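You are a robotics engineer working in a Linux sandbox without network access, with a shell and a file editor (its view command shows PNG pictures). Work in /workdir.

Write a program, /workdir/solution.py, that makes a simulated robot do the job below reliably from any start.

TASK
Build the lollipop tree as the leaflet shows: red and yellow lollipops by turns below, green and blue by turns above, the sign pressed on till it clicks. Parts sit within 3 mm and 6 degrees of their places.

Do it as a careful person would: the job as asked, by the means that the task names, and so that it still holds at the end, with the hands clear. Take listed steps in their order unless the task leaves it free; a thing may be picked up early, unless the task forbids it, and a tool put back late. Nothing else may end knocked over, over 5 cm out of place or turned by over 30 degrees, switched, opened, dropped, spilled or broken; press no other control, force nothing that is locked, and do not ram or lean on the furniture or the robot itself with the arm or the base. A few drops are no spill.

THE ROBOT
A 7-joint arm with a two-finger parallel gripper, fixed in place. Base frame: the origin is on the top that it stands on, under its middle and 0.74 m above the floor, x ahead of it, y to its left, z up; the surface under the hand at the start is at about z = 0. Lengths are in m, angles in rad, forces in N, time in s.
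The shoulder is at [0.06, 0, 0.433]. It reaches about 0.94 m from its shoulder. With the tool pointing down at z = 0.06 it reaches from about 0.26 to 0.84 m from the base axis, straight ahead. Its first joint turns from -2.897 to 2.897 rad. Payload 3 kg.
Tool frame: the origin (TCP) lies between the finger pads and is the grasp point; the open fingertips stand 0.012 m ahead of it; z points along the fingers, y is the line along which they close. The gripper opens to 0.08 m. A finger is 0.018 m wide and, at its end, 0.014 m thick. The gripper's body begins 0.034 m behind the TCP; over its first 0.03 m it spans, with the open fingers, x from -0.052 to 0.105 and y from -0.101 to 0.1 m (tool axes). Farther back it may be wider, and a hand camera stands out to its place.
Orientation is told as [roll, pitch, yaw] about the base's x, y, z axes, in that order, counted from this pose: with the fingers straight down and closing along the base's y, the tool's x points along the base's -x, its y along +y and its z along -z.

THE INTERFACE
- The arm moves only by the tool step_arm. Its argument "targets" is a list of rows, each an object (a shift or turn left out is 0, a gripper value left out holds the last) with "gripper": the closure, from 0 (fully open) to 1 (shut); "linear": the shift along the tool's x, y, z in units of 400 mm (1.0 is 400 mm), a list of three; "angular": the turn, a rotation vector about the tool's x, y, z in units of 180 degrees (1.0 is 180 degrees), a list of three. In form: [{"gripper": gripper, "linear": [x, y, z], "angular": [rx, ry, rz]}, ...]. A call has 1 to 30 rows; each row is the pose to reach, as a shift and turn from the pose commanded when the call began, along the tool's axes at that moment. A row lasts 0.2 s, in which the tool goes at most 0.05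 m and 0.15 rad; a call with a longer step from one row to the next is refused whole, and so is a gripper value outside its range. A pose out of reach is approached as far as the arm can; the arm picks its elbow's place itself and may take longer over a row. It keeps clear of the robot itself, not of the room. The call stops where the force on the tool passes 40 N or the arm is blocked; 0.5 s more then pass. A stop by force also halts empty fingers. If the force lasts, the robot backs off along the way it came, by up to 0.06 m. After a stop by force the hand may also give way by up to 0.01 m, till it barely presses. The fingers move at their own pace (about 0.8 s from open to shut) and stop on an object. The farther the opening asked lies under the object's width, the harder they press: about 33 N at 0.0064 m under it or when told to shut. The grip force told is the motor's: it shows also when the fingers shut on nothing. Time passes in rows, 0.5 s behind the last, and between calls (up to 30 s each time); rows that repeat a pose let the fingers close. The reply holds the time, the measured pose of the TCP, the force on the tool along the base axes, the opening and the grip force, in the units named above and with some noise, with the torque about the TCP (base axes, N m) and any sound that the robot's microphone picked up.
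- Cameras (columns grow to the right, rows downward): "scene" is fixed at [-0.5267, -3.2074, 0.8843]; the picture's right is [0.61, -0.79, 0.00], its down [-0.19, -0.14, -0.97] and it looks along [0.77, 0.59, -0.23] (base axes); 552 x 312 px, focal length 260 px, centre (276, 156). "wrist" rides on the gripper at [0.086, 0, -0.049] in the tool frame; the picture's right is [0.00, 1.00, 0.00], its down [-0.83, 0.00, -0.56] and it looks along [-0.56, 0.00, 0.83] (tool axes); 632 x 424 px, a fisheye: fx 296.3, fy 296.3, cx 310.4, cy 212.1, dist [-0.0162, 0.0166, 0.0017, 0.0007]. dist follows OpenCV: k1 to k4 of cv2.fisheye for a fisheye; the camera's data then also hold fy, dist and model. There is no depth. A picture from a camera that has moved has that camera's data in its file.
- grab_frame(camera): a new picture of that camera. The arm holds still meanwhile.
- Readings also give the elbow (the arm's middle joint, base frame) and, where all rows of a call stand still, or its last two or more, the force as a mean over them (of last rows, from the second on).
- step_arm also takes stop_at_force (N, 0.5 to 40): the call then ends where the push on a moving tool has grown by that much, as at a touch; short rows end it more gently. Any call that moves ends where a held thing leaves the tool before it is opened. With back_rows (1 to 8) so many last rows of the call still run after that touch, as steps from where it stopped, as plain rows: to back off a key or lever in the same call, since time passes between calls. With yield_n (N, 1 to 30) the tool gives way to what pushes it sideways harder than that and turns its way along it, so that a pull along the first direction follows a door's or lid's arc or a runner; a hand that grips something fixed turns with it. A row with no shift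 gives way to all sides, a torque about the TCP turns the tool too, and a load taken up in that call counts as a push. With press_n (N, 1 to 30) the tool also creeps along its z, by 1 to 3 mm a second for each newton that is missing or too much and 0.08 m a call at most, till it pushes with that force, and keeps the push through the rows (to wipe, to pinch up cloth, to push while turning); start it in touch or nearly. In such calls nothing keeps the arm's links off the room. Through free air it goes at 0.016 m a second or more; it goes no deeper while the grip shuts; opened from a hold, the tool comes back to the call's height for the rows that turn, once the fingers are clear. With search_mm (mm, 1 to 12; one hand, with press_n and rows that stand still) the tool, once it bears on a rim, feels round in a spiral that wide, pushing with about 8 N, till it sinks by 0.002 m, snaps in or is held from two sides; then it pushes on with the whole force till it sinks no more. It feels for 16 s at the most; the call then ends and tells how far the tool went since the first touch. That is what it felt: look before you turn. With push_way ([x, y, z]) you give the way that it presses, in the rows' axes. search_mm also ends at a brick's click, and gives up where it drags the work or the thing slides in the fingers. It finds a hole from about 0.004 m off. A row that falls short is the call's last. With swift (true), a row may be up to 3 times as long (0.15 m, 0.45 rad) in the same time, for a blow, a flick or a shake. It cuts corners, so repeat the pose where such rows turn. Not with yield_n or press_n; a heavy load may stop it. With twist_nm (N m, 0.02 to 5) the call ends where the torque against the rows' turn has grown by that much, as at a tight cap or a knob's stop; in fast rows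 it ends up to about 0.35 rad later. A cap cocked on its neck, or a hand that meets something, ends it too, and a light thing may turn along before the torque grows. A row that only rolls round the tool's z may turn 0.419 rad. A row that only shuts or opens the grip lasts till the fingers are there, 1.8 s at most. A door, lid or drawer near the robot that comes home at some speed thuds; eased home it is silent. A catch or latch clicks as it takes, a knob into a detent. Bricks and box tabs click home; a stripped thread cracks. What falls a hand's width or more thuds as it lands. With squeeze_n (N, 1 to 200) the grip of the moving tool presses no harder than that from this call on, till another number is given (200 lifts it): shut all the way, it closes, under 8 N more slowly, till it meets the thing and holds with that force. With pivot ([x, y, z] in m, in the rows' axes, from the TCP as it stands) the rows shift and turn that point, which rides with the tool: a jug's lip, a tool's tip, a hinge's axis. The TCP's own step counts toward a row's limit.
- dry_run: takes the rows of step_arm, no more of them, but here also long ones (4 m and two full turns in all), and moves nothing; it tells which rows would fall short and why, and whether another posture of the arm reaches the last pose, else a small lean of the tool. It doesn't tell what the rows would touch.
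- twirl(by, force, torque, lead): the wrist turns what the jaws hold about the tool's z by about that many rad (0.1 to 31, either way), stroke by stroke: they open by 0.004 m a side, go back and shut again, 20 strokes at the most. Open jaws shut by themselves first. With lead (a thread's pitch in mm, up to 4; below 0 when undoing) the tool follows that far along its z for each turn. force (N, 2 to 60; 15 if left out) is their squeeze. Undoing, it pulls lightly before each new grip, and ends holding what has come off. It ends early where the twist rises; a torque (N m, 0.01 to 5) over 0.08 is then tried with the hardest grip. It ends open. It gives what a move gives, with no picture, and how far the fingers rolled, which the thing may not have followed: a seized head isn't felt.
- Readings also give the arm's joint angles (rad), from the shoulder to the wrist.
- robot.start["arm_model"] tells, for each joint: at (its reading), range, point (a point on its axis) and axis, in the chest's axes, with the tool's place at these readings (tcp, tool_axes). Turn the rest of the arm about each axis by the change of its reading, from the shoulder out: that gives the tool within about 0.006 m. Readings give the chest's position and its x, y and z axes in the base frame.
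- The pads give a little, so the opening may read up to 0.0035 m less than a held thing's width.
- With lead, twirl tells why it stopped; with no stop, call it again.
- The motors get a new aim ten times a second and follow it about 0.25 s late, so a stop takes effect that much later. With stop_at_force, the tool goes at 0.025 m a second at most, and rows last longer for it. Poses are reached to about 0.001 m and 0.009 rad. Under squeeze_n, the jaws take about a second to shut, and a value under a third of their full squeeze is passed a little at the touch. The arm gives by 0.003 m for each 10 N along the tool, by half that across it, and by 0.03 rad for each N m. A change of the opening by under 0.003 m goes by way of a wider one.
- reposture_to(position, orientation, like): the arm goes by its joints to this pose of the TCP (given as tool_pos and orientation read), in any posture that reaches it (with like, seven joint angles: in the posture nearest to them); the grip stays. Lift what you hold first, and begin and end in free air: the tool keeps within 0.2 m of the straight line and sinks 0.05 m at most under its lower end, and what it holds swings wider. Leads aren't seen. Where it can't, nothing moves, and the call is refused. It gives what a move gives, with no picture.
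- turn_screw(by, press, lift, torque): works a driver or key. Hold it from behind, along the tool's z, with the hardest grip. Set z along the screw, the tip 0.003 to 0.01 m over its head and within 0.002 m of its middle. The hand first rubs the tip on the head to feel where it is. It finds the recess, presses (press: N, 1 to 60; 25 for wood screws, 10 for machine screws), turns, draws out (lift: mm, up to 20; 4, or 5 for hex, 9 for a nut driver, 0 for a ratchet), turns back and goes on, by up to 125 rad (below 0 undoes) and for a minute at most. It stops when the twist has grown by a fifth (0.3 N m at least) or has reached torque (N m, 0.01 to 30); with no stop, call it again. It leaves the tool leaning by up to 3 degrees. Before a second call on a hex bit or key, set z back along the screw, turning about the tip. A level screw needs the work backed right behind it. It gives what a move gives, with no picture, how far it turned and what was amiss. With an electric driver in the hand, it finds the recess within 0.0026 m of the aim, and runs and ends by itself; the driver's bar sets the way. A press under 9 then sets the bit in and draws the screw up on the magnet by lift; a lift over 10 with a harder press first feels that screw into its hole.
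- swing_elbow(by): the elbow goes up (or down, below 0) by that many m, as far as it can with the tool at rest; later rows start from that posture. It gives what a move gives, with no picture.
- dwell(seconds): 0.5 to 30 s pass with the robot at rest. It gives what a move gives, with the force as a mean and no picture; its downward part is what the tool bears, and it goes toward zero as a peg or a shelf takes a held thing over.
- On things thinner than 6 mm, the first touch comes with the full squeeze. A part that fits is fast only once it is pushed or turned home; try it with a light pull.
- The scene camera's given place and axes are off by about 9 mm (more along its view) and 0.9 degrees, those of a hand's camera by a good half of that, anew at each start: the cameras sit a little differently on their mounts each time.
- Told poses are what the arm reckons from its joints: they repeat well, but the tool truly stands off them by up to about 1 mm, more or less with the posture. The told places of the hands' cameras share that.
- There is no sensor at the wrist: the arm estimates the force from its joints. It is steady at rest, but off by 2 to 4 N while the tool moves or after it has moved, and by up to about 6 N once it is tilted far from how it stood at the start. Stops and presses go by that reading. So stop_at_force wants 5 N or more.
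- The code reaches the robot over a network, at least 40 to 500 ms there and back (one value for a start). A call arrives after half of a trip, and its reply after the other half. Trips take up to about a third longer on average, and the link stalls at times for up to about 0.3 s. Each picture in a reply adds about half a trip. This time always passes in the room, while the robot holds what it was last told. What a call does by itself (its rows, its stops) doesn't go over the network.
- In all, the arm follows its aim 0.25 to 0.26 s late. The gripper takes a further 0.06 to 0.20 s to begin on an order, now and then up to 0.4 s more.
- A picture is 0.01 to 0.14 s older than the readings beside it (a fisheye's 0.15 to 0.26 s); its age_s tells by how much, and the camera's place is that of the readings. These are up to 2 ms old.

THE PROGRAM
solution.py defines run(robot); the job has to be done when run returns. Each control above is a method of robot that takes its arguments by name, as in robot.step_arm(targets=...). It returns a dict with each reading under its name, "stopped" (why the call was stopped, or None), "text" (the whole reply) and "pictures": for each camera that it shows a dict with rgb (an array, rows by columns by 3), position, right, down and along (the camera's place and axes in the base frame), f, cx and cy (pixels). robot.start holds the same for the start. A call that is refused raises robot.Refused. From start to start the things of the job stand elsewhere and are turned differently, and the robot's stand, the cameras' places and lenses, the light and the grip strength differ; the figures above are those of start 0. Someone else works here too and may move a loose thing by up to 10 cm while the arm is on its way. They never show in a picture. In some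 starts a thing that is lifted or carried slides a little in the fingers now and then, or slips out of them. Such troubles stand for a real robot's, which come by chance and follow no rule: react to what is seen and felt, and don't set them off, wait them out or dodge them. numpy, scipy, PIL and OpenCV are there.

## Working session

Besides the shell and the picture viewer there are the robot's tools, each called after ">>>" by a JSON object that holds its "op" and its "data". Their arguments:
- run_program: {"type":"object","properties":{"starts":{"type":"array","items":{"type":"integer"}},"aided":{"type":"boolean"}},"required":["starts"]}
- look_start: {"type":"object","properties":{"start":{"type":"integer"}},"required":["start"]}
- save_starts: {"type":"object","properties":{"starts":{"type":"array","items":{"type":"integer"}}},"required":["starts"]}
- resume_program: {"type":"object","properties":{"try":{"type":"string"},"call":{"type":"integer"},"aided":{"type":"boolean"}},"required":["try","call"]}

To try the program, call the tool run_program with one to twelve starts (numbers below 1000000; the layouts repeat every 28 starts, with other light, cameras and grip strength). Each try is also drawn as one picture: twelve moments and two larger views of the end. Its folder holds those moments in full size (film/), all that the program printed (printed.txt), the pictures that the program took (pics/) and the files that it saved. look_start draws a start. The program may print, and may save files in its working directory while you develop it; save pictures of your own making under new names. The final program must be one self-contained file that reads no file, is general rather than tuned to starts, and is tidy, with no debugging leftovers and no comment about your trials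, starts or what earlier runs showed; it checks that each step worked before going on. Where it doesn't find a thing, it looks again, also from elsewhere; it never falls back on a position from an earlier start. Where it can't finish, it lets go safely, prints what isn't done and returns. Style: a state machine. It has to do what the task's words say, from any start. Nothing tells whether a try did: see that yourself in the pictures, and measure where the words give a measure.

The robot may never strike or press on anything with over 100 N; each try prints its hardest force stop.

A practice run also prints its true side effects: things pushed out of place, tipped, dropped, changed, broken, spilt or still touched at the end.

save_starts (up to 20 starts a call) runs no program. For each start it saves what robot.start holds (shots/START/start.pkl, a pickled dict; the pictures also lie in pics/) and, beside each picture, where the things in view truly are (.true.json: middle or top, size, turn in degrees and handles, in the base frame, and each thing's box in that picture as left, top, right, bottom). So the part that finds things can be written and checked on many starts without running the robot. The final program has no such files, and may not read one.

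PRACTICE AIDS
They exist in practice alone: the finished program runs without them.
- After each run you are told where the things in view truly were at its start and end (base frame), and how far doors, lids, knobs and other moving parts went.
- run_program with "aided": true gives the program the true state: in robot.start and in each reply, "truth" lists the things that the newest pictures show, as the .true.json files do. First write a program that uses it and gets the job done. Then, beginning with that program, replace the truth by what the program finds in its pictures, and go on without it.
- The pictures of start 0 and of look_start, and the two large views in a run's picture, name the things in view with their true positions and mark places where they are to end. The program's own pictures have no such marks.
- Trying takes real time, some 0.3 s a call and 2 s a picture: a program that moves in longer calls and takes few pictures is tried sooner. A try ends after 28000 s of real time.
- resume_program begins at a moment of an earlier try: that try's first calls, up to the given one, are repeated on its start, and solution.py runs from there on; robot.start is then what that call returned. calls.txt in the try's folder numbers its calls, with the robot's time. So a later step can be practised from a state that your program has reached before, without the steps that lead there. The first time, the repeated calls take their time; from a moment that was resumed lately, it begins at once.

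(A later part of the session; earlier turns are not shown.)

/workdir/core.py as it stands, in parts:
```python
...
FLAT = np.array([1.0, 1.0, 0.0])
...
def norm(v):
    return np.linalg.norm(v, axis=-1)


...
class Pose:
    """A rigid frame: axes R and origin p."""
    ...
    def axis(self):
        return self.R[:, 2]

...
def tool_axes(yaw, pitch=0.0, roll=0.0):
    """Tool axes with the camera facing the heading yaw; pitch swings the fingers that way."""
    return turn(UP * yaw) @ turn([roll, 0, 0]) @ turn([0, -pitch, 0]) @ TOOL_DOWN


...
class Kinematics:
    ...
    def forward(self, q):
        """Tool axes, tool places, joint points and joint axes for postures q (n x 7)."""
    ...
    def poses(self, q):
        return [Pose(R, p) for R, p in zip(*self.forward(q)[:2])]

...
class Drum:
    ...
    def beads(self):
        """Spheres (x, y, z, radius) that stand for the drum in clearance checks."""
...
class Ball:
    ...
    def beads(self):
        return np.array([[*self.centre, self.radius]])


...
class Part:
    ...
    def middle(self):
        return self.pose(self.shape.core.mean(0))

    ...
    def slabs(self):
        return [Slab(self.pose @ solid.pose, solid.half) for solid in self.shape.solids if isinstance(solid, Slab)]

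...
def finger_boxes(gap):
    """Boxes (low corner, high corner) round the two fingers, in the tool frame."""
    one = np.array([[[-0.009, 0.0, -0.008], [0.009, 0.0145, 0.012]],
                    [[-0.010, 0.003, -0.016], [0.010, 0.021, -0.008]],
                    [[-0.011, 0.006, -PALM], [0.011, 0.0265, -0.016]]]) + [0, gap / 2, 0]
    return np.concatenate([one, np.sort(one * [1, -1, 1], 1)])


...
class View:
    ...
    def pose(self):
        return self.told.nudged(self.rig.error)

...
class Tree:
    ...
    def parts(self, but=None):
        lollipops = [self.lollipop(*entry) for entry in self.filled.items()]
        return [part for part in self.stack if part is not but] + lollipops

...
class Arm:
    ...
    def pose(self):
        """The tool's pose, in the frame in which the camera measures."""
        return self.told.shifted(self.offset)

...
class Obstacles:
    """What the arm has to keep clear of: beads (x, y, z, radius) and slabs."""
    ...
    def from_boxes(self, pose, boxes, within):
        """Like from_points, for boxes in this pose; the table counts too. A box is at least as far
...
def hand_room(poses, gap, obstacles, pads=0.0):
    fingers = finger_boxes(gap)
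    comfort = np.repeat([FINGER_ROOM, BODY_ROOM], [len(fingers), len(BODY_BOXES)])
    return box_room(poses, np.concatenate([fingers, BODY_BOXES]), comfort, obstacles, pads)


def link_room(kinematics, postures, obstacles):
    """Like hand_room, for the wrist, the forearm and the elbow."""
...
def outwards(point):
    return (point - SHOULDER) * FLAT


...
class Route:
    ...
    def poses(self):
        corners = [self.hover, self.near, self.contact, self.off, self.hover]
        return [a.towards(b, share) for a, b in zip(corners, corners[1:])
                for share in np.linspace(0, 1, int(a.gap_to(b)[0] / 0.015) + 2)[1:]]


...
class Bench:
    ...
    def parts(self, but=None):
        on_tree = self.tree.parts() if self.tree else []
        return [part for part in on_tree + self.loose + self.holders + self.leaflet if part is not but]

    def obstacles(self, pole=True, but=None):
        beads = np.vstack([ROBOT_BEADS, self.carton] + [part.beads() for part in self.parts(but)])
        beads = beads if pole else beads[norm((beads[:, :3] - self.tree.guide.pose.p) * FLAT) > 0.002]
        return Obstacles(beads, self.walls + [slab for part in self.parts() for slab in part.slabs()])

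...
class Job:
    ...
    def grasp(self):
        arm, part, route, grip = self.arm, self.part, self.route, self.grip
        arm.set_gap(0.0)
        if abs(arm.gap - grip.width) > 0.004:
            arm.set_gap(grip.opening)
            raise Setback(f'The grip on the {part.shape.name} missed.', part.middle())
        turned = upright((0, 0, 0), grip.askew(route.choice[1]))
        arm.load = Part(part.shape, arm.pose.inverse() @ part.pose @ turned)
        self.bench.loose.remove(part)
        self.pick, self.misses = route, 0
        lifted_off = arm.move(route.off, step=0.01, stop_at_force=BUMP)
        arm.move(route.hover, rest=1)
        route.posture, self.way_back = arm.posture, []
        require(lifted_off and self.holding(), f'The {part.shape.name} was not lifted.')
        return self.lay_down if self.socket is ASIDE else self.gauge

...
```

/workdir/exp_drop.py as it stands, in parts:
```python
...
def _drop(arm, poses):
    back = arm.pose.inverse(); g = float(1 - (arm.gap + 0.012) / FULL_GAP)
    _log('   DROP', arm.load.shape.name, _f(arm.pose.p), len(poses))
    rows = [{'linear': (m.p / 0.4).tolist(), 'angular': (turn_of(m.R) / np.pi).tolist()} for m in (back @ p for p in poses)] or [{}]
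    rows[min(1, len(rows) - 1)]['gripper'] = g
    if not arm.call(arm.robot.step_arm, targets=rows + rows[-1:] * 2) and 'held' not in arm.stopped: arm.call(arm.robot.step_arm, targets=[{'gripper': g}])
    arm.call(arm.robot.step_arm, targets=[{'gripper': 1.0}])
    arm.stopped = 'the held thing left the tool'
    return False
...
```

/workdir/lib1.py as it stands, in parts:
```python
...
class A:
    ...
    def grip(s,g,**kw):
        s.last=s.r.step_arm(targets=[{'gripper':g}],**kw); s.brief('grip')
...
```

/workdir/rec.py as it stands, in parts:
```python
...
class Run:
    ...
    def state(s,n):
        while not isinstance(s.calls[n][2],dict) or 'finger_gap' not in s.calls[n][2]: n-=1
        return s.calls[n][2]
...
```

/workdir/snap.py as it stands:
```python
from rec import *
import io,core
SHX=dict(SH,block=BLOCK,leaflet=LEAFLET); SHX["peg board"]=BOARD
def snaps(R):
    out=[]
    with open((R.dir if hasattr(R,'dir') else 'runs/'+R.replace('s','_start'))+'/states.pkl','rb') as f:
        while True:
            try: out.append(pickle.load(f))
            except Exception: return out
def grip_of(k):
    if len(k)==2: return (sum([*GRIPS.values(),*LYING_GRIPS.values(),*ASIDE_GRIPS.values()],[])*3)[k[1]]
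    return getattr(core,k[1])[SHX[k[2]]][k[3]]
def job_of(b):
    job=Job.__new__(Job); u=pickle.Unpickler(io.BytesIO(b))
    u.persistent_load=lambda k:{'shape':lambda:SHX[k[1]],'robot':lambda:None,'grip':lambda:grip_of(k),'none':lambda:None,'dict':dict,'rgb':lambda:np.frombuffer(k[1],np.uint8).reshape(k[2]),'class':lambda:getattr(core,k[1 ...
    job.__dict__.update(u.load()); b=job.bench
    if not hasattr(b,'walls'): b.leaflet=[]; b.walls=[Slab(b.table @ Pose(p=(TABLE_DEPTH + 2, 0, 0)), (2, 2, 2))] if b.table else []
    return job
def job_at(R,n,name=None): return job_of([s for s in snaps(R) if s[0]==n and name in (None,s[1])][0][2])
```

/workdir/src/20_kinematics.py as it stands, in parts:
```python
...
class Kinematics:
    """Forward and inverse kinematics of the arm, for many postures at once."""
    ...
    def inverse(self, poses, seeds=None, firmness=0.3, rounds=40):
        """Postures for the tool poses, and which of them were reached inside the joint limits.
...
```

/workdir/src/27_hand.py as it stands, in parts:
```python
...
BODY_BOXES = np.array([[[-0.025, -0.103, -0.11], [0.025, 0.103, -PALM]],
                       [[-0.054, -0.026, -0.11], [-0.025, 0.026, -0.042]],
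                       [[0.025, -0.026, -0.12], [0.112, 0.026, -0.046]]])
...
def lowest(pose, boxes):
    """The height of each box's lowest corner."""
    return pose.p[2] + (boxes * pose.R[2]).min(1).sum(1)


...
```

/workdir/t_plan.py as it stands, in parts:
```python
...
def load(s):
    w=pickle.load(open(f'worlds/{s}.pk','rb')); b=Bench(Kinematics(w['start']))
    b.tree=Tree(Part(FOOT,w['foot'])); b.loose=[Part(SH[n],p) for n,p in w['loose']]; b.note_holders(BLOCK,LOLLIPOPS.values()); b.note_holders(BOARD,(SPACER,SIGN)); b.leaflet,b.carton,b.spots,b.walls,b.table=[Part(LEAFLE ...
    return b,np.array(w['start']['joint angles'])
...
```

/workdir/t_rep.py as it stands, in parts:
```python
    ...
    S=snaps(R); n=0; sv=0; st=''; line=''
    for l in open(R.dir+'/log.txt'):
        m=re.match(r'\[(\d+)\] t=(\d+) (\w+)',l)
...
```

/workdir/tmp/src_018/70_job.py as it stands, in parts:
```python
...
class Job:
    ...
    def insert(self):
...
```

View /workdir/runs/030_start92/film.png

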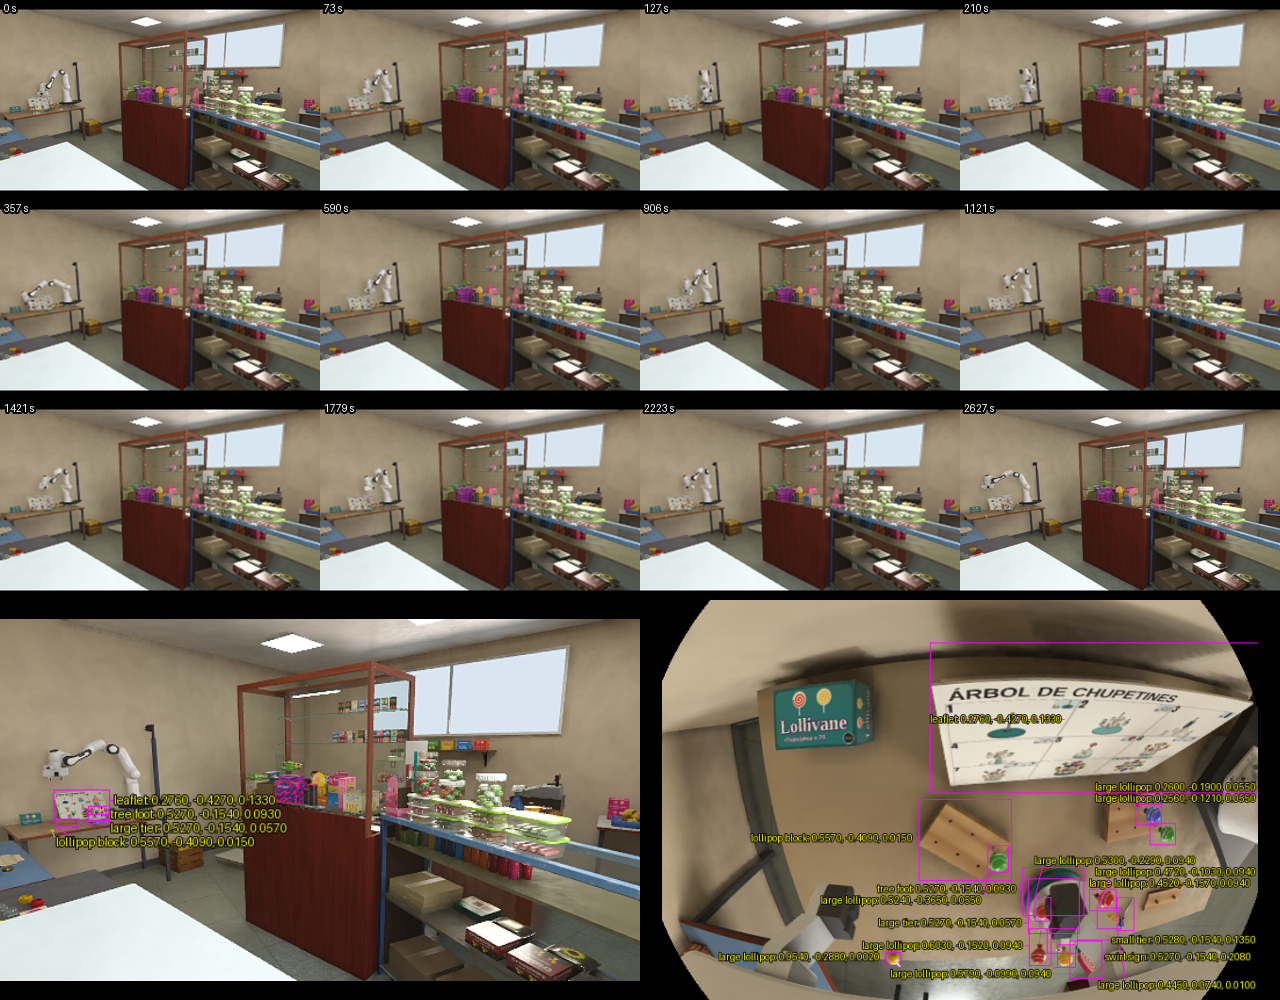

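```bash
cd /workdir && cat src/20_kinematics.py; cat > tmp/v3.py <<'EOF'
import sys,time; sys.path.insert(0,'/workdir')
from snap import *
R=Run('030s92')
for n in range(300,308):
    c=R.calls[n]; r=c[2]; print(n,c[0],c[1].get('position'),r if isinstance(r,str) else (r.get('clock'),r.get('tool_pos'),r.get('orientation'),r.get('finger_gap')))
K=Kinematics(R.calls[0][2])
for tilt in (0,.3,.6,.8,.9,1.0,1.1,1.2,1.3,1.4):
  out=[]
  for yaw in (0,np.pi):
    for sg in (1,-1):
      rs=np.arange(0.7,1.1,0.005); P=[Pose(tool_axes(yaw,sg*tilt),(0.06+r,0,0.016)) for r in rs]
      q,ok=K.inverse(P); 
      if P[0].axis[0]>=0: out.append((yaw,sg,round(rs[ok].max(),3) if ok.any() else None, round(float(lowest(P[0],BODY_BOXES).min()),3)))
  print(tilt,out)
EOF
python3 tmp/v3.py; cat src/27_hand.py
```

```text
# ---------------------------------------------------------------- kinematics

JOINT_MARGINS = np.array([0.1, 0.1, 0.1, 0.06, 0.1, 0.06, 0.15])
MOST_LEAN_BACK = 0.7


class Kinematics:
    """Forward and inverse kinematics of the arm, for many postures at once."""

    def __init__(self, start):
        model = start['arm_model']
        chest = Pose(np.array(start['chest axes']).T, start['chest position'])
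        self.zero = np.array(model['at'])
        self.low, self.high = np.array(model['range']).T
        self.low[1] = max(self.low[1], -MOST_LEAN_BACK)
        self.points = chest(model['point'])
        self.axes = unit(np.array(model['axis']) @ chest.R.T)
        u, _, vt = np.linalg.svd(np.array(model['tool_axes']).T)
        self.tool = chest @ Pose(u @ vt, model['tcp'])
        self.skew = np.cross(np.eye(3)[None], self.axes[:, None])

    def forward(self, q):
        """Tool axes, tool places, joint points and joint axes for postures q (n x 7)."""
        change = np.atleast_2d(q) - self.zero
        n = len(change)
        R, p = np.tile(np.eye(3), (n, 1, 1)), np.zeros((n, 3))
        points, axes = np.empty((n, 7, 3)), np.empty((n, 7, 3))
        for j, K in enumerate(self.skew):
            points[:, j], axes[:, j] = R @ self.points[j] + p, R @ self.axes[j]
            angle = change[:, j, None, None]
            R = R @ (np.eye(3) + np.sin(angle) * K + (1 - np.cos(angle)) * (K @ K))
            p = points[:, j] - R @ self.points[j]
        return R @ self.tool.R, R @ self.tool.p + p, points, axes

    def poses(self, q):
        return [Pose(R, p) for R, p in zip(*self.forward(q)[:2])]

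    def natural(self, poses, twist=0.0):
        """Elbow-up postures, with this twist of the forearm, from which to solve for the poses."""
        R = np.array([pose.R for pose in poses])
        wrist = np.array([pose.p for pose in poses]) - 0.2 * R[:, :, 2]
        q = np.tile([0, 0.4, 0, 2.8, twist, 0.15, 0] if twist else [0, 0.3, 0, 2.1, 0, 0.75, 0], (len(R), 1))
        q[:, 0] = bearing(wrist - self.points[0])
        middle = (self.low[6] + self.high[6]) / 2
        q[:, 6] = middle + wrap(q[:, 0] - bearing(R[:, :, 1]) + np.pi / 2 - twist - middle)
        return q

    def strain(self, q):
        """How awkward the postures are: near a joint's limit, stretched out or twisted."""
        spare = np.minimum(q - self.low, self.high - q)
        spare[:, 3] = np.minimum(spare[:, 3], q[:, 3] - 0.45)
        return np.sum((np.maximum(0.35 - spare, 0) / 0.25) ** 2, 1) + q[:, [2, 4]] ** 2 @ [0.6, 0.1]

    def inverse(self, poses, seeds=None, firmness=0.3, rounds=40):
        """Postures for the tool poses, and which of them were reached inside the joint limits.
        The firmness weighs the tool's turn against its place."""
        R, p = np.array([t.R for t in poses]), np.array([t.p for t in poses])
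        low, high = self.low + JOINT_MARGINS, self.high - JOINT_MARGINS
        q = np.clip(self.natural(poses) if seeds is None else np.array(seeds, float), low, high)
        for k in range(rounds + 1):
            Rq, pq, points, axes = self.forward(q)
            error = np.hstack([p - pq, firmness * turn_of(R @ Rq.transpose(0, 2, 1))])
            if k == rounds:
                return q, norm(error) < 5e-4
            J = np.concatenate([np.cross(axes, pq[:, None] - points), firmness * axes], 2).transpose(0, 2, 1)
            pull = 0.5 * (np.maximum(low + 0.35 - q, 0) - np.maximum(q - high + 0.35, 0))
            pull[:, [2, 4]] -= [0.3, 0.1] * q[:, [2, 4]]
            pull *= k < rounds - 8
            free = np.ones_like(q)
            for _ in range(2):
                Jf, wish = J * free[:, None], pull * free
                rest = error - (Jf @ wish[..., None])[..., 0]
                gain = np.linalg.solve(Jf @ Jf.transpose(0, 2, 1) + 2e-4 * np.eye(6), rest[..., None])
                step = wish + (Jf.transpose(0, 2, 1) @ gain)[..., 0]
                free = free * ~(((q <= low) & (step < 0)) | ((q >= high) & (step > 0)))
            step *= np.minimum(1, 0.4 / np.maximum(np.abs(step).max(1, keepdims=True), 1e-9))
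            q = np.clip(q + step, low, high)
300 grab_frame None (None, None, None, None)
301 step_arm None (604.7, [0.5707, -0.3569, 0.0876], [0.0, 0.199, 0.878], 0.0306)
302 step_arm None (606.8, [0.5707, -0.3576, 0.1221], [-0.002, 0.199, 0.869], 0.0304)
303 step_arm None (608.3, [0.571, -0.3581, 0.2067], [-0.002, 0.199, 0.869], 0.0304)
304 grab_frame None (None, None, None, None)
305 reposture_to [0.7678282054772929, -0.32306305950266556, 0.19] (612.1, [0.768, -0.3225, 0.1906], [-0.002, 0.0, 2.401], 0.0)
306 step_arm None (613.7, [0.768, -0.3226, 0.1906], [-0.002, 0.0, 2.401], 0.0798)
307 grab_frame None (None, None, None, None)
0 [(0, 1, np.float64(0.775), 0.05), (0, -1, np.float64(0.775), 0.05), (3.141592653589793, 1, np.float64(0.775), 0.05), (3.141592653589793, -1, np.float64(0.775), 0.05)]
0.3 [(0, 1, np.float64(0.82), 0.027), (3.141592653589793, -1, np.float64(0.82), 0.04)]
0.6 [(0, 1, np.float64(0.84), -0.009), (3.141592653589793, -1, np.float64(0.84), 0.02)]
0.8 [(0, 1, np.float64(0.835), -0.032), (3.141592653589793, -1, np.float64(0.835), 0.007)]
0.9 [(0, 1, np.float64(0.825), -0.043), (3.141592653589793, -1, np.float64(0.825), -0.0)]
1.0 [(0, 1, np.float64(0.805), -0.053), (3.141592653589793, -1, np.float64(0.805), -0.007)]
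1.1 [(0, 1, None, -0.063), (3.141592653589793, -1, None, -0.013)]
1.2 [(0, 1, None, -0.072), (3.141592653589793, -1, None, -0.019)]
1.3 [(0, 1, None, -0.08), (3.141592653589793, -1, None, -0.025)]
1.4 [(0, 1, None, -0.087), (3.141592653589793, -1, None, -0.03)]
# ---------------------------------------------------------------- the hand

PALM = 0.034
FULL_GAP = 0.08
BODY_BOXES = np.array([[[-0.025, -0.103, -0.11], [0.025, 0.103, -PALM]],
                       [[-0.054, -0.026, -0.11], [-0.025, 0.026, -0.042]],
                       [[0.025, -0.026, -0.12], [0.112, 0.026, -0.046]]])
PALM_BOX = np.array([[[-0.03, -0.101, -0.1], [0.023, 0.101, -PALM]]])


def finger_boxes(gap):
    """Boxes (low corner, high corner) round the two fingers, in the tool frame."""
    one = np.array([[[-0.009, 0.0, -0.008], [0.009, 0.0145, 0.012]],
                    [[-0.010, 0.003, -0.016], [0.010, 0.021, -0.008]],
                    [[-0.011, 0.006, -PALM], [0.011, 0.0265, -0.016]]]) + [0, gap / 2, 0]
    return np.concatenate([one, np.sort(one * [1, -1, 1], 1)])


def lowest(pose, boxes):
    """The height of each box's lowest corner."""
    return pose.p[2] + (boxes * pose.R[2]).min(1).sum(1)


def box_gaps(boxes, points):
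    """Distances of points (... x 3) from each box; below zero inside."""
    over = np.maximum(boxes[:, 0] - points[..., None, :], points[..., None, :] - boxes[:, 1])
    return norm(np.maximum(over, 0)) + np.minimum(over.max(-1), 0)


def boxes_between(boxes, eye, points, pad):
    """Which points are hidden from the eye by one of the boxes."""
    way, eye = (points - eye)[..., None, :] + 1e-12, eye[..., None, :]
    ends = (boxes[:, 0] - pad - eye) / way, (boxes[:, 1] + pad - eye) / way
    enter, leave = np.minimum(*ends).max(-1), np.maximum(*ends).min(-1)
    return ((enter < leave) & (enter < 1) & (leave > 0)).any(-1)
```

```bash
cd /workdir && cat > t_drops.py <<'EOF'
from snap import *
import re
for d in sorted(sum([glob.glob(f'runs/{p}_start*') for p in sys.argv[1:]],[])):
    try: L=open(d+'/log.txt').read().split('\n')
    except Exception: continue
    if not any('thud' in l or 'left the tool' in l or 'not lifted' in l for l in L): continue
    R=Run(d[5:]); S=snaps(R); prev=None
    for i,s in enumerate(S[:-1]):
        if s[1]!='recover': continue
        j=job_of(s[2]); k=job_of(S[i+1][2])
        if not(j.arm.load and not k.arm.load): continue
        n=s[0]; m=n
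        while R.state(m)['finger_gap']<j.grip.width/2 and m>n-12: m-=1
        e=m+1
        while R.state(e)['finger_gap']>=j.grip.width/2 and e<n: e+=1
        a,b=np.array(R.state(m)['tool_pos']),np.array(R.state(e)['tool_pos']); old=[p.middle() for p in j.bench.loose]; where=None
        for t in S[i+1:]:
            if t[1] in('choose','search'):
                c=[p for p in job_of(t[2]).bench.loose if p.shape is j.arm.load.shape and all(norm(p.middle()-o)>0.025 for o in old)]
                if c: where=c[0].middle(); break
            if t[1]=='grasp' and sum(x[1]=='grasp' for x in S[i:S.index(t)])>3: break
        tab=j.bench.table.inverse(); f=lambda p:np.round(p*100).astype(int).tolist()
        print(d[5:].replace('_start','s'),n,S[i-1][1],j.arm.load.shape.name[:6],R.calls[e][0][:4],f(a),f(b),'->',where is not None and (f(where),'moved',int(100*norm((where-b)*FLAT)),'reach',int(100*norm(outwards(where))),'depth',int(100*tab(where)[0])),flush=True)
EOF
python3 t_drops.py 030 029 028 027 026 2>&1 | cut -c1-160
```

```text
026s14 46 grasp large  step [72, -27, 7] [72, -28, 16] -> ([72, -27, 1], 'moved', 0, 'reach', 71, 'depth', 14)
026s14 152 carry small  step [48, 1, 18] [48, 1, 18] -> ([47, 1, 1], 'moved', 0, 'reach', 41, 'depth', 12)
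026s14 260 carry yellow step [55, -49, 24] [55, -49, 24] -> ([47, -42, 2], 'moved', 10, 'reach', 58, 'depth', 43)
026s14 377 grasp yellow step [33, -6, 18] [33, -6, 18] -> ([31, -4, 11], 'moved', 2, 'reach', 24, 'depth', 27)
026s14 495 grasp red lo step [36, -1, 16] [36, -1, 16] -> ([36, -1, 9], 'moved', 0, 'reach', 30, 'depth', 22)
026s14 537 grasp red lo step [36, -1, 15] [36, -1, 15] -> ([36, -2, 9], 'moved', 0, 'reach', 29, 'depth', 22)
026s14 581 gauge red lo step [39, -1, 19] [39, -1, 19] -> ([32, -3, 5], 'moved', 7, 'reach', 26, 'depth', 25)
026s14 707 carry red lo step [61, 2, 21] [61, 2, 21] -> ([42, -18, 2], 'moved', 27, 'reach', 40, 'depth', 29)
026s20 47 carry large  repo [72, -28, 16] [58, -20, 25] -> ([68, -25, 1], 'moved', 10, 'reach', 67, 'depth', 16)
026s20 200 carry yellow step [67, -35, 58] [67, -35, 58] -> False
026s20 284 grasp red lo step [65, -46, 12] [65, -46, 12] -> ([65, -46, 9], 'moved', 0, 'reach', 75, 'depth', 33)
026s20 337 gauge red lo step [65, -33, 19] [65, -33, 19] -> ([49, -35, 2], 'moved', 16, 'reach', 55, 'depth', 37)
026s20 485 grasp yellow step [37, -8, 20] [37, -8, 20] -> ([37, -8, 9], 'moved', 0, 'reach', 32, 'depth', 26)
026s20 678 carry red lo step [41, -5, 39] [41, -5, 39] -> ([37, -3, 5], 'moved', 5, 'reach', 30, 'depth', 22)
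026s20 729 grasp red lo step [33, -1, 19] [33, -1, 19] -> ([39, -5, 9], 'moved', 7, 'reach', 33, 'depth', 22)
026s27 79 carry spacer step [76, 5, 22] [76, 5, 22] -> ([67, -3, 1], 'moved', 12, 'reach', 61, 'depth', 13)
026s27 769 carry small  repo [74, -5, 15] [65, 2, 22] -> False
026s3 102 carry small  repo [44, 3, 21] [54, -14, 26] -> ([47, 0, 1], 'moved', 15, 'reach', 41, 'depth', 13)
026s3 146 carry small  step [47, -1, 21] [47, -1, 21] -> ([47, -1, 1], 'moved', 0, 'reach', 41, 'depth', 13)
026s3 199 carry small  step [47, -1, 19] [47, -1, 19] -> ([47, -1, 1], 'moved', 0, 'reach', 41, 'depth', 13)
026s3 341 carry yellow step [57, -33, 29] [57, -33, 29] -> ([49, -39, 2], 'moved', 10, 'reach', 57, 'depth', 40)
026s3 467 gauge red lo step [60, -47, 26] [60, -47, 26] -> ([62, -44, 10], 'moved', 2, 'reach', 71, 'depth', 34)
026s3 889 carry yellow step [40, -24, 25] [40, -24, 25] -> ([40, -30, 0], 'moved', 5, 'reach', 45, 'depth', 39)
026s3 938 grasp yellow step [25, -5, 9] [25, -5, 12] -> ([25, -5, 9], 'moved', 0, 'reach', 19, 'depth', 32)
026s5 111 grasp small  step [39, 3, 11] [39, 3, 11] -> ([39, 3, 1], 'moved', 0, 'reach', 32, 'depth', 17)
026s5 249 carry yellow step [62, -32, 32] [62, -32, 32] -> ([55, -22, 2], 'moved', 12, 'reach', 53, 'depth', 23)
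026s9 75 grasp spacer step [82, 3, 13] [82, 3, 13] -> ([82, 3, 3], 'moved', 0, 'reach', 76, 'depth', 14)
026s9 129 align spacer step [48, 13, 27] [48, 13, 27] -> False
026s9 222 grasp yellow step [74, 28, 18] [74, 28, 18] -> ([69, 15, 2], 'moved', 13, 'reach', 65, 'depth', 26)
026s9 276 gauge yellow step [73, 14, 19] [73, 14, 19] -> ([69, 15, 2], 'moved', 3, 'reach', 65, 'depth', 26)
026s9 424 gauge red lo step [72, 13, 19] [72, 13, 19] -> ([75, 5, 2], 'moved', 8, 'reach', 69, 'depth', 16)
026s9 555 carry red lo step [40, 22, 22] [40, 22, 22] -> ([36, 29, 2], 'moved', 8, 'reach', 41, 'depth', 40)
026s9 599 align red lo step [41, 22, 19] [41, 22, 19] -> ([36, 29, 2], 'moved', 8, 'reach', 41, 'depth', 40)
026s9 651 carry red lo step [42, 30, 23] [42, 30, 23] -> ([41, 19, 2], 'moved', 10, 'reach', 39, 'depth', 30)
026s9 732 grasp yellow step [30, 18, 11] [29, 18, 13] -> ([30, 18, 9], 'moved', 0, 'reach', 29, 'depth', 29)
028s36 381 gauge yellow step [77, -35, 19] [77, -35, 19] -> ([85, -35, 2], 'moved', 8, 'reach', 86, 'depth', 11)
028s50 390 gauge red lo repo [27, 25, 20] [28, 29, 19] -> ([29, 35, 2], 'moved', 6, 'reach', 42, 'depth', 51)
029s68 354 carry small  repo [66, -3, 15] [53, 4, 24] -> ([63, 0, 0], 'moved', 10, 'reach', 57, 'depth', 10)
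029s68 470 gauge red lo repo [40, 24, 19] [38, 26, 19] -> ([33, 23, 2], 'moved', 5, 'reach', 35, 'depth', 34)
029s68 520 grasp red lo step [32, 23, 6] [29, 21, 15] -> ([38, 25, 2], 'moved', 9, 'reach', 40, 'depth', 36)
029s82 130 grasp sign step [88, 3, 10] [88, 3, 18] -> ([97, -2, 1], 'moved', 10, 'reach', 91, 'depth', 14)
030s101 156 grasp red lo step [70, -43, 12] [69, -44, 21] -> ([69, -46, 5], 'moved', 2, 'reach', 78, 'depth', 30)
030s101 603 carry red lo repo [49, -24, 16] [50, -22, 18] -> ([33, -34, 2], 'moved', 20, 'reach', 43, 'depth', 46)
030s101 738 grasp yellow step [48, 3, 2] [48, 3, 5] -> ([47, 4, 2], 'moved', 0, 'reach', 40, 'depth', 10)
030s101 803 gauge yellow repo [41, -38, 19] [44, -36, 19] -> ([45, -19, 2], 'moved', 17, 'reach', 43, 'depth', 28)
030s91 221 gauge yellow repo [59, 24, 19] [49, 30, 19] -> ([46, 34, 2], 'moved', 4, 'reach', 52, 'depth', 45)
030s91 483 grasp red lo step [24, 27, 9] [24, 27, 12] -> ([24, 27, 9], 'moved', 0, 'reach', 32, 'depth', 38)
030s92 183 grasp red lo step [58, -45, 12] [58, -45, 21] -> ([55, -43, 5], 'moved', 4, 'reach', 65, 'depth', 38)
030s92 305 gauge yellow repo [57, -36, 21] [77, -32, 19] -> ([93, -31, 2], 'moved', 16, 'reach', 92, 'depth', 2)
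030s96 105 grasp small  step [66, -3, 6] [66, -3, 15] -> ([66, -3, 0], 'moved', 0, 'reach', 60, 'depth', 8)
030s96 390 gauge red lo repo [61, 17, 27] [48, 28, 27] -> ([46, 28, 2], 'moved', 2, 'reach', 48, 'depth', 39)
030s97 563 grasp green  step [79, 23, 9] [79, 22, 12] -> ([79, 22, 9], 'moved', 0, 'reach', 76, 'depth', 33)
030s97 686 carry blue l repo [42, 30, 27] [48, 21, 25] -> ([50, 23, 2], 'moved', 3, 'reach', 49, 'depth', 34)
030s97 736 carry blue l repo [49, 24, 14] [55, 13, 21] -> ([34, 8, 2], 'moved', 22, 'reach', 28, 'depth', 18)
```

```bash
cd /workdir && grep -n "SETBACK\|stopped:" runs/030_start97/log.txt | grep -v "by as much a" | cut -c1-220; echo; grep -n -B8 -A6 "cut short" runs/030_start96/log.txt | cut -c1-170 | head -50
```

```text
42:   SETBACK The pole does not come through the large tier. | 
142:   call 144 step_arm stopped: stopped in row 30: the force on the tool changed by as much  heard: None [1.4, -1.1, -1.4]
180:   call 177 step_arm stopped: stopped in row 13: the force on the tool changed by as much  heard: snap [-2.2, -1.8, -1.8]
202:   SETBACK The way to the tree was cut short. | 
221:   call 214 step_arm stopped: stopped in row 18: the force on the tool changed by as much  heard: None [-0.2, 0.8, 0.3]
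248:   SETBACK The way to the tree was cut short. | 
257:   SETBACK The way to the tree was cut short. | 
275:   call 251 step_arm stopped: stopped in row 18: the force on the tool changed by as much  heard: None [1.0, 0.6, 0.3]
308:   call 284 step_arm stopped: stopped in row 18: the force on the tool changed by as much  heard: None [0.3, 2.8, -1.6]
334:   SETBACK The yellow lollipop has slid in the fingers. | 
365:   call 333 step_arm stopped: stopped in row 18: the force on the tool changed by as much  heard: None [-0.6, 1.1, 2.7]
406:   call 373 step_arm stopped: stopped in row 18: the force on the tool changed by as much  heard: None [-0.6, 0.9, 2.5]
439:   call 405 step_arm stopped: stopped in row 19: the force on the tool changed by as much  heard: None [0.0, 0.8, -0.3]
455:   SETBACK The red lollipop was not lifted. | 
477:   call 441 step_arm stopped: stopped in row 19: the force on the tool changed by as much  heard: None [0.5, -0.4, 0.7]
518:   call 482 step_arm stopped: stopped in row 19: the force on the tool changed by as much  heard: None [1.4, -1.4, 1.0]
581:   call 545 step_arm stopped: stopped in row 16: the force on the tool changed by as much  heard: None [-1.1, 0.6, 0.8]
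597:   call 562 step_arm stopped: stopped in row 4: the held thing left the tool; the commande heard: None [-0.3, 1.7, -0.1]
598:   SETBACK The green lollipop was not lifted. | 
639:   call 624 step_arm stopped: stopped in row 18: the force on the tool changed by as much  heard: None [-1.2, 1.5, -1.5]
680:   call 658 step_arm stopped: stopped in row 19: the force on the tool changed by as much  heard: None [2.0, 0.2, 1.3]
712:   call 686 reposture_to stopped: the held thing left the tool; the commanded pose is now the  heard: thud, thud [-0.3, 1.0, -1.4]
713:   SETBACK The way to the tree was cut short. | the held thing left the tool; the commanded pose is now the measured o
745:   call 736 reposture_to stopped: the held thing left the tool; the commanded pose is now the  heard: thud, thud [1.2, 0.3, -2.0]
746:   SETBACK The way to the tree was cut short. | the held thing left the tool; the commanded pose is now the measured o
767:   call 777 step_arm stopped: stopped in row 1: the force on the tool passed its limit at  heard: None [-0.3, 0.3, -1.7]
892:   SETBACK The way to the tree was cut short. | 
909:   call 1022 step_arm stopped: stopped in row 18: the force on the tool changed by as much  heard: None [-0.5, 1.6, 0.3]
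939:   call 1054 step_arm stopped: stopped in row 19: the force on the tool changed by as much  heard: None [3.0, -1.6, -1.5]
967:   call 1086 step_arm stopped: stopped in row 19: the force on the tool changed by as much  heard: None [1.6, 2.9, -2.9]

214-   has_moved False
215-   fit@243 held yellow head x1 score 0.60 shift [-0.0, -0.1, -0.1] turn [-0.0, -0.0, 0.0]
216-   along_streak 0.81
217-   gauged [-0.0, -0.1, -0.1]
218-[243] t=472 carry yellow lollipop
219-   travel None
220-   travel None
221-   travel None
222:   SETBACK The way to the tree was cut short. | 
223-[245] t=480 recover yellow lollipop
224-[245] t=480 gauge yellow lollipop
225-   has_moved False
226-   fit@246 held yellow head x1 score 0.58 shift [-0.1, -0.0, -0.2] turn [-0.0, -0.0, -0.0]
227-   along_streak 0.33
228-   gauged None
--
230-   has_moved False
231-   fit@250 held yellow head x1 score 0.77 shift [-0.0, 0.1, -0.2] turn [-0.0, -0.0, -0.0]
232-   along_streak 0.44
233-   gauged [-0.0, 0.1, -0.2]
234-[250] t=488 carry yellow lollipop
235-   travel None
236-   travel None
237-   travel None
238:   SETBACK The way to the tree was cut short. | 
239-[252] t=497 recover yellow lollipop
240-[252] t=497 gauge yellow lollipop
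241-   has_moved False
242-   fit@253 held yellow head x1 score 0.87 shift [0.1, -0.0, -0.0] turn [-0.0, -0.0, -0.0]
243-   along_streak 0.41
244-   gauged [0.1, -0.0, -0.0]
```

```bash
cd /workdir && sed -n 755,775p runs/030_start97/log.txt | cut -c1-250; cat > tmp/v4.py <<'EOF'
import sys,time; sys.path.insert(0,'/workdir')
from snap import *
R=Run(sys.argv[1])
for n in range(int(sys.argv[2]),int(sys.argv[3])):
    c=R.calls[n]; r=c[2]; print(n,c[0],len(c[1].get('targets',[])),c[1].get('stop_at_force'),r if isinstance(r,str) else (r.get('clock'),r.get('tool_pos'),r.get('orientation'),r.get('finger_gap'),r.get('joint angles'),(r.get('stopped') or '')[:200]))
EOF
python3 tmp/v4.py 030s97 770 780; python3 rec.py 030s97 2 1.0 - 774 776
```

```text
   travel [0.41, 0.41, 0.41, 0.41]
   travel [0.41, 0.41, 0.41, 0.41]
   travel [0.41, 0.41, 0.33, 0.33]
   travel [0.33, 0.33, 0.33, 0.33]
   travel [0.33, 0.33, 0.33, 0.33]
   travel [0.33, 0.33, 0.33, 0.33]
[772] t=1556 take_stock blue lollipop
   loose [('blue l!', [336.7, 79.8, 16.0])] foot [433.4, 24.8, -0.0] err [3.6, -1.2, -1.2, -1.4, -6.5, 1.3] stack [0, 26, 166, 31, 116] filled 11 leaflet 1 spots 52 31.1s
[772] t=1556 choose blue lollipop
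   route yellow lollipop [353.9, 52.7, 126.1] aside ( 2.44 (0.7 0.0) 0.0 0.0) 2.78 [ 1.77  0.79 -0.6   2.68  2.18 -0.52  0.2 ] 9.3s
[772] t=1556 approach yellow lollipop
   travel [0.33, 0.33, 0.58, 0.33, 0.21]
   call 777 step_arm stopped: stopped in row 1: the force on the tool passed its limit at  heard: None [-0.3, 0.3, -1.7]
   call 779 step_arm stopped: stopped in row 2: the force on the tool changed by as much a heard: None [-0.3, 2.3, 0.4]
   SETBACK The hand did not get through. | stopped in row 2: the force on the tool changed by as much as was aske
[779] t=1600 recover yellow lollipop
[780] t=1600 survey yellow lollipop
[782] t=1602 search yellow lollipop
   travel [0.22, 0.33, 0.58, 0.41, 0.41]
   travel [0.41, 0.41, 0.41, 0.41]
   travel [0.41, 0.41, 0.41, 0.41]
770 reposture_to 0 None (1555.6, [0.432, 0.0448, 0.3296], [0.0, 0.002, -1.487], 0.0799, [0.091, -0.374, 0.031, 2.752, 0.017, 0.763, 1.592], '')
771 step_arm 1 None (1556.5, [0.4313, 0.0441, 0.3296], [0.0, 0.002, -1.485], 0.0799, [0.091, -0.375, 0.03, 2.754, 0.017, 0.763, 1.59], '')
772 grab_frame 0 None (None, None, None, None, None, '')
773 reposture_to 0 None (1589.0, [0.65, 0.0819, 0.5839], [0.269, -0.211, -0.787], 0.0799, [0.161, -0.099, -0.023, 1.897, -0.005, 1.002, 0.899], '')
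774 reposture_to 0 None (1591.6, [0.6216, 0.2298, 0.3022], [0.569, -0.105, -0.796], 0.0799, [1.072, 0.314, -0.606, 2.227, 1.279, 0.225, 0.101], '')
775 reposture_to 0 None (1594.2, [0.4018, 0.0701, 0.3296], [0.431, -0.929, -1.316], 0.0799, [2.096, 0.714, -1.285, 2.562, 2.499, -0.538, -0.599], '')
776 reposture_to 0 None (1596.2, [0.3407, 0.0589, 0.214], [0.461, -0.939, -1.382], 0.0799, [1.785, 0.777, -0.588, 2.709, 2.133, -0.545, 0.298], '')
777 step_arm 1 None (1597.3, [0.3403, 0.061, 0.2164], [0.481, -0.937, -1.4], 0.054, [1.794, 0.771, -0.592, 2.709, 2.136, -0.553, 0.304], 'stopped in row 1: the force on the tool passed its limit at 46 N (the readings are from after the stop); the commanded pose is now the measured one')
778 step_arm 1 None (1598.4, [0.3402, 0.061, 0.2168], [0.473, -0.939, -1.395], 0.043, [1.791, 0.768, -0.592, 2.707, 2.138, -0.557, 0.295], '')
779 step_arm 3 12.0 (1599.6, [0.3407, 0.0604, 0.2172], [0.441, -0.939, -1.37], 0.0431, [1.777, 0.756, -0.593, 2.704, 2.147, -0.559, 0.26], "stopped in row 2: the force on the tool changed by as much as was asked; the commanded pose now lies on the row's line, as far along as the tool got")
```

View /workdir/tmp/m1.png

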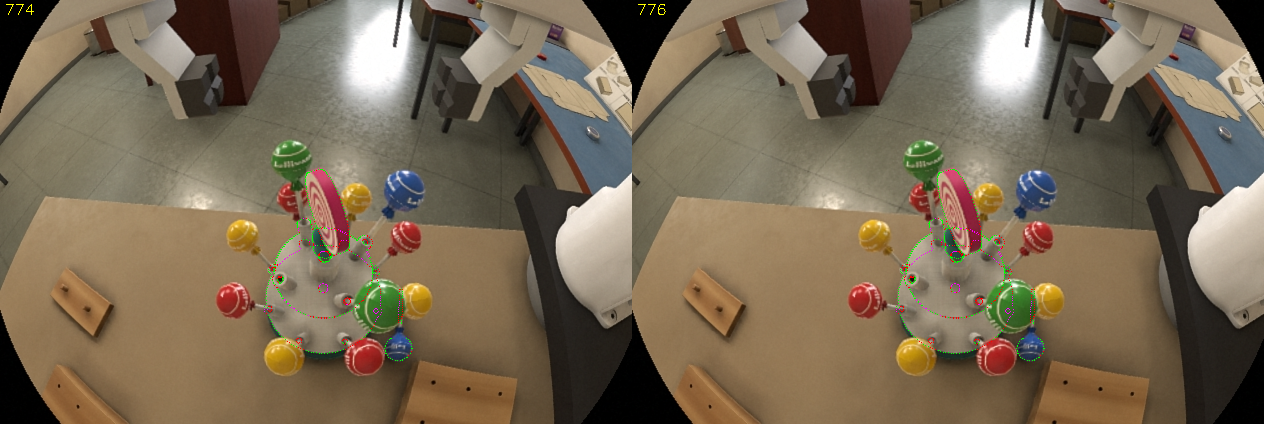

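```bash
cd /workdir && cat > tmp/v5.py <<'EOF'
import sys,time; sys.path.insert(0,'/workdir')
from snap import *
R=Run('030s97'); j=job_at(R,772,'approach'); b=j.bench; K=b.kinematics; O=b.obstacles()
print(K.low,K.high)
for n in (775,776,777,778,779,780):
    r=R.calls[n][2]; q=np.array([r['joint angles']]); Rr,p,pts,ax=K.forward(q); P=K.poses(q)[0]
    print(n,r['contact_force'],r['moment'],'elbow',pts[0,3],'wrist',pts[0,5],'flange',pts[0,6],'room',link_room(K,q,O),hand_room([P],r['finger_gap'],O))
print(P.R, b.leaflet[0].pose.p, np.degrees(b.leaflet[0].pose.yaw))
for part in b.parts(): print(part.shape.name,part.middle(),Obstacles(part.beads(),part.slabs()).from_boxes(K.poses(np.array(R.calls[776][2]['joint angles']))[0],np.concatenate([finger_boxes(0.08),BODY_BOXES]),0.2).round(3)*1000)
EOF
python3 tmp/v5.py; ls runs/030_start97 runs/030_start97/film; sed -n 775,780p runs/030_start97/calls.txt | cut -c1-200
```

```text
[-2.86 -0.7  -2.86  0.1  -2.86 -0.58 -3.65] [2.86 1.73 2.86 3.04 2.86 3.12 2.08]
775 [1.4, 1.5, -1.4] [-0.21, 0.2, 0.03] elbow [0.02 0.23 0.66] wrist [0.31 0.26 0.4 ] flange [0.34 0.13 0.38] room [3.75] [1.]
776 [2.3, 3.3, 29.0] [0.3, -1.07, -0.19] elbow [0.05 0.27 0.61] wrist [0.19 0.22 0.25] flange [0.28 0.12 0.27] room [3.75] [-0.28]
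777 [-0.3, 0.3, -1.7] [-0.22, 0.19, 0.07] elbow [0.05 0.27 0.61] wrist [0.19 0.23 0.25] flange [0.28 0.12 0.27] room [3.75] [0.99]
778 [0.0, 1.7, -1.1] [-0.28, 0.17, -0.06] elbow [0.05 0.27 0.61] wrist [0.19 0.23 0.25] flange [0.28 0.12 0.27] room [3.75] [1.]
779 [-0.3, 2.3, 0.4] [-0.2, 0.28, -0.01] elbow [0.05 0.27 0.62] wrist [0.19 0.23 0.25] flange [0.28 0.12 0.27] room [3.75] [1.]
780 [-1.9, 1.2, -2.3] [-0.28, 0.14, 0.13] elbow [0.04 0.27 0.61] wrist [0.19 0.23 0.25] flange [0.28 0.12 0.27] room [3.75] [1.]
[[-0.11  0.82  0.57]
 [ 0.58  0.52 -0.63]
 [-0.8   0.26 -0.53]] [0.39 0.36 0.  ] 5.343228076734208
foot [0.43 0.02 0.02] [ 74.  94. 102. 114. 130. 138. 120. 131. 137.]
large tier [0.43 0.02 0.04] [142. 155. 160. 133. 147. 153. 158. 194. 141.]
spacer [0.43 0.02 0.1 ] [113. 132. 139. 132. 150. 157. 153. 176. 141.]
small tier [0.43 0.02 0.12] [ 71.  88.  95.  95. 115. 123. 108. 136. 118.]
sign [0.43 0.02 0.22] [ 38.  56.  63. 106. 117. 124.  78.  94. 110.]
green lollipop [0.4  0.08 0.2 ] [-2. 18. 26. 81. 89. 94. 44. 67. 63.]
green lollipop [ 0.47 -0.03  0.2 ] [112. 131. 138. 143. 160. 168. 152. 160. 141.]
blue lollipop [ 0.38 -0.01  0.2 ] [ 61.  78.  86.  55.  72.  80.  87.  94. 113.]
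red lollipop [0.51 0.06 0.13] [133. 148. 153. 186. 194. 196. 161. 202. 141.]
red lollipop [0.4  0.1  0.13] [ 73.  83.  87. 107. 116. 121.  90. 132.  83.]
red lollipop [ 0.36 -0.01  0.13] [108. 124. 132.  73.  93. 100. 117. 136. 130.]
red lollipop [ 0.47 -0.05  0.13] [161. 181. 189. 172. 192. 196. 185. 215. 141.]
yellow lollipop [0.46 0.1  0.13] [ 98. 109. 113. 158. 169. 175. 117. 167. 135.]
yellow lollipop [ 0.41 -0.05  0.13] [142. 161. 169. 126. 146. 154. 172. 181. 141.]
yellow lollipop [ 0.51 -0.    0.13] [158. 176. 184. 186. 194. 196. 185. 220. 141.]
blue lollipop [0.34 0.08 0.02] [182. 191. 196. 164. 173. 176. 175. 221. 132.]
yellow lollipop [0.35 0.05 0.13] [ 75.  87.  94.  60.  74.  80.  84. 118.  87.]
block [0.26 0.16 0.  ] [186. 191. 196. 170. 176. 178. 171. 221. 111.]
block [0.75 0.26 0.  ] [211. 221. 226. 186. 194. 196. 185. 250. 141.]
peg board [0.82 0.09 0.  ] [211. 221. 226. 186. 194. 196. 185. 250. 141.]
leaflet [0.38 0.43 0.14] [211. 221. 226. 186. 194. 196. 185. 250. 141.]
runs/030_start97:
calls.txt
film
film.png
fits.pkl
log.txt
pics
printed.txt
rec.pkl
solution.py
states.pkl

runs/030_start97/film:
00_0s.png
01_76s.png
02_116s.png
03_217s.png
04_306s.png
05_511s.png
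06_736s.png
07_1086s.png
08_1279s.png
09_1589s.png
10_1883s.png
11_2267s.png
775 1611.4 s reposture_to
776 1612.3 s step_arm
777 1612.5 s grab_frame
778 1615.5 s reposture_to
779 1616.4 s step_arm
780 1616.6 s grab_frame
```

```bash
cd /workdir && cat > tmp/v6.py <<'EOF'
import sys,time; sys.path.insert(0,'/workdir')
from snap import *
import core
for d in sorted(glob.glob('runs/030_start*')):
    R=Run(d[5:]); F=[(round(float(norm(np.array(c[2]['contact_force']))),1),n) for n,c in enumerate(R.calls) if c[0]=='reposture_to' and isinstance(c[2],dict)]
    print(d[5:],len(F),sorted(F)[-4:])
    L=open(d+'/log.txt').read().split('\n'); st=None
    for l in L:
        if l.startswith('['): st=l
        if 'travel None' in l: print('    none in',st)
EOF
python3 tmp/v6.py | uniq -c
```

```text
      1 030_start100 160 [(3.6, 494), (3.7, 342), (3.9, 511), (4.8, 359)]
      1 030_start101 366 [(4.0, 1073), (4.0, 1110), (4.1, 175), (4.2, 1125)]
      1 030_start106 148 [(3.5, 74), (3.5, 346), (3.8, 47), (3.9, 359)]
      1 030_start110 156 [(3.6, 132), (3.9, 366), (4.0, 68), (4.5, 367)]
      1 030_start111 167 [(4.0, 367), (4.2, 224), (4.3, 332), (4.7, 205)]
      1 030_start87 183 [(5.1, 570), (5.1, 632), (5.8, 334), (6.2, 372)]
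      1 030_start88 156 [(3.7, 513), (3.8, 161), (3.8, 498), (4.9, 99)]
      1 030_start91 235 [(3.5, 782), (3.6, 552), (4.0, 453), (4.1, 415)]
      1 030_start92 334 [(3.9, 664), (4.0, 753), (4.1, 737), (4.5, 736)]
      1 030_start96 280 [(3.4, 879), (3.5, 503), (3.6, 142), (4.0, 863)]
      3     none in [243] t=472 carry yellow lollipop
      3     none in [250] t=488 carry yellow lollipop
      1 030_start97 335 [(5.6, 1076), (5.8, 1077), (6.4, 1043), (29.3, 776)]
      3     none in [195] t=390 carry yellow lollipop
      3     none in [233] t=480 carry red lollipop
      1     none in [236] t=489 carry red lollipop
      1     none in [879] t=1810 lay_down yellow lollipop
      4     none in [1003] t=2066 carry yellow lollipop
      1 030_start98 145 [(3.8, 519), (4.2, 522), (4.3, 339), (5.5, 503)]
```

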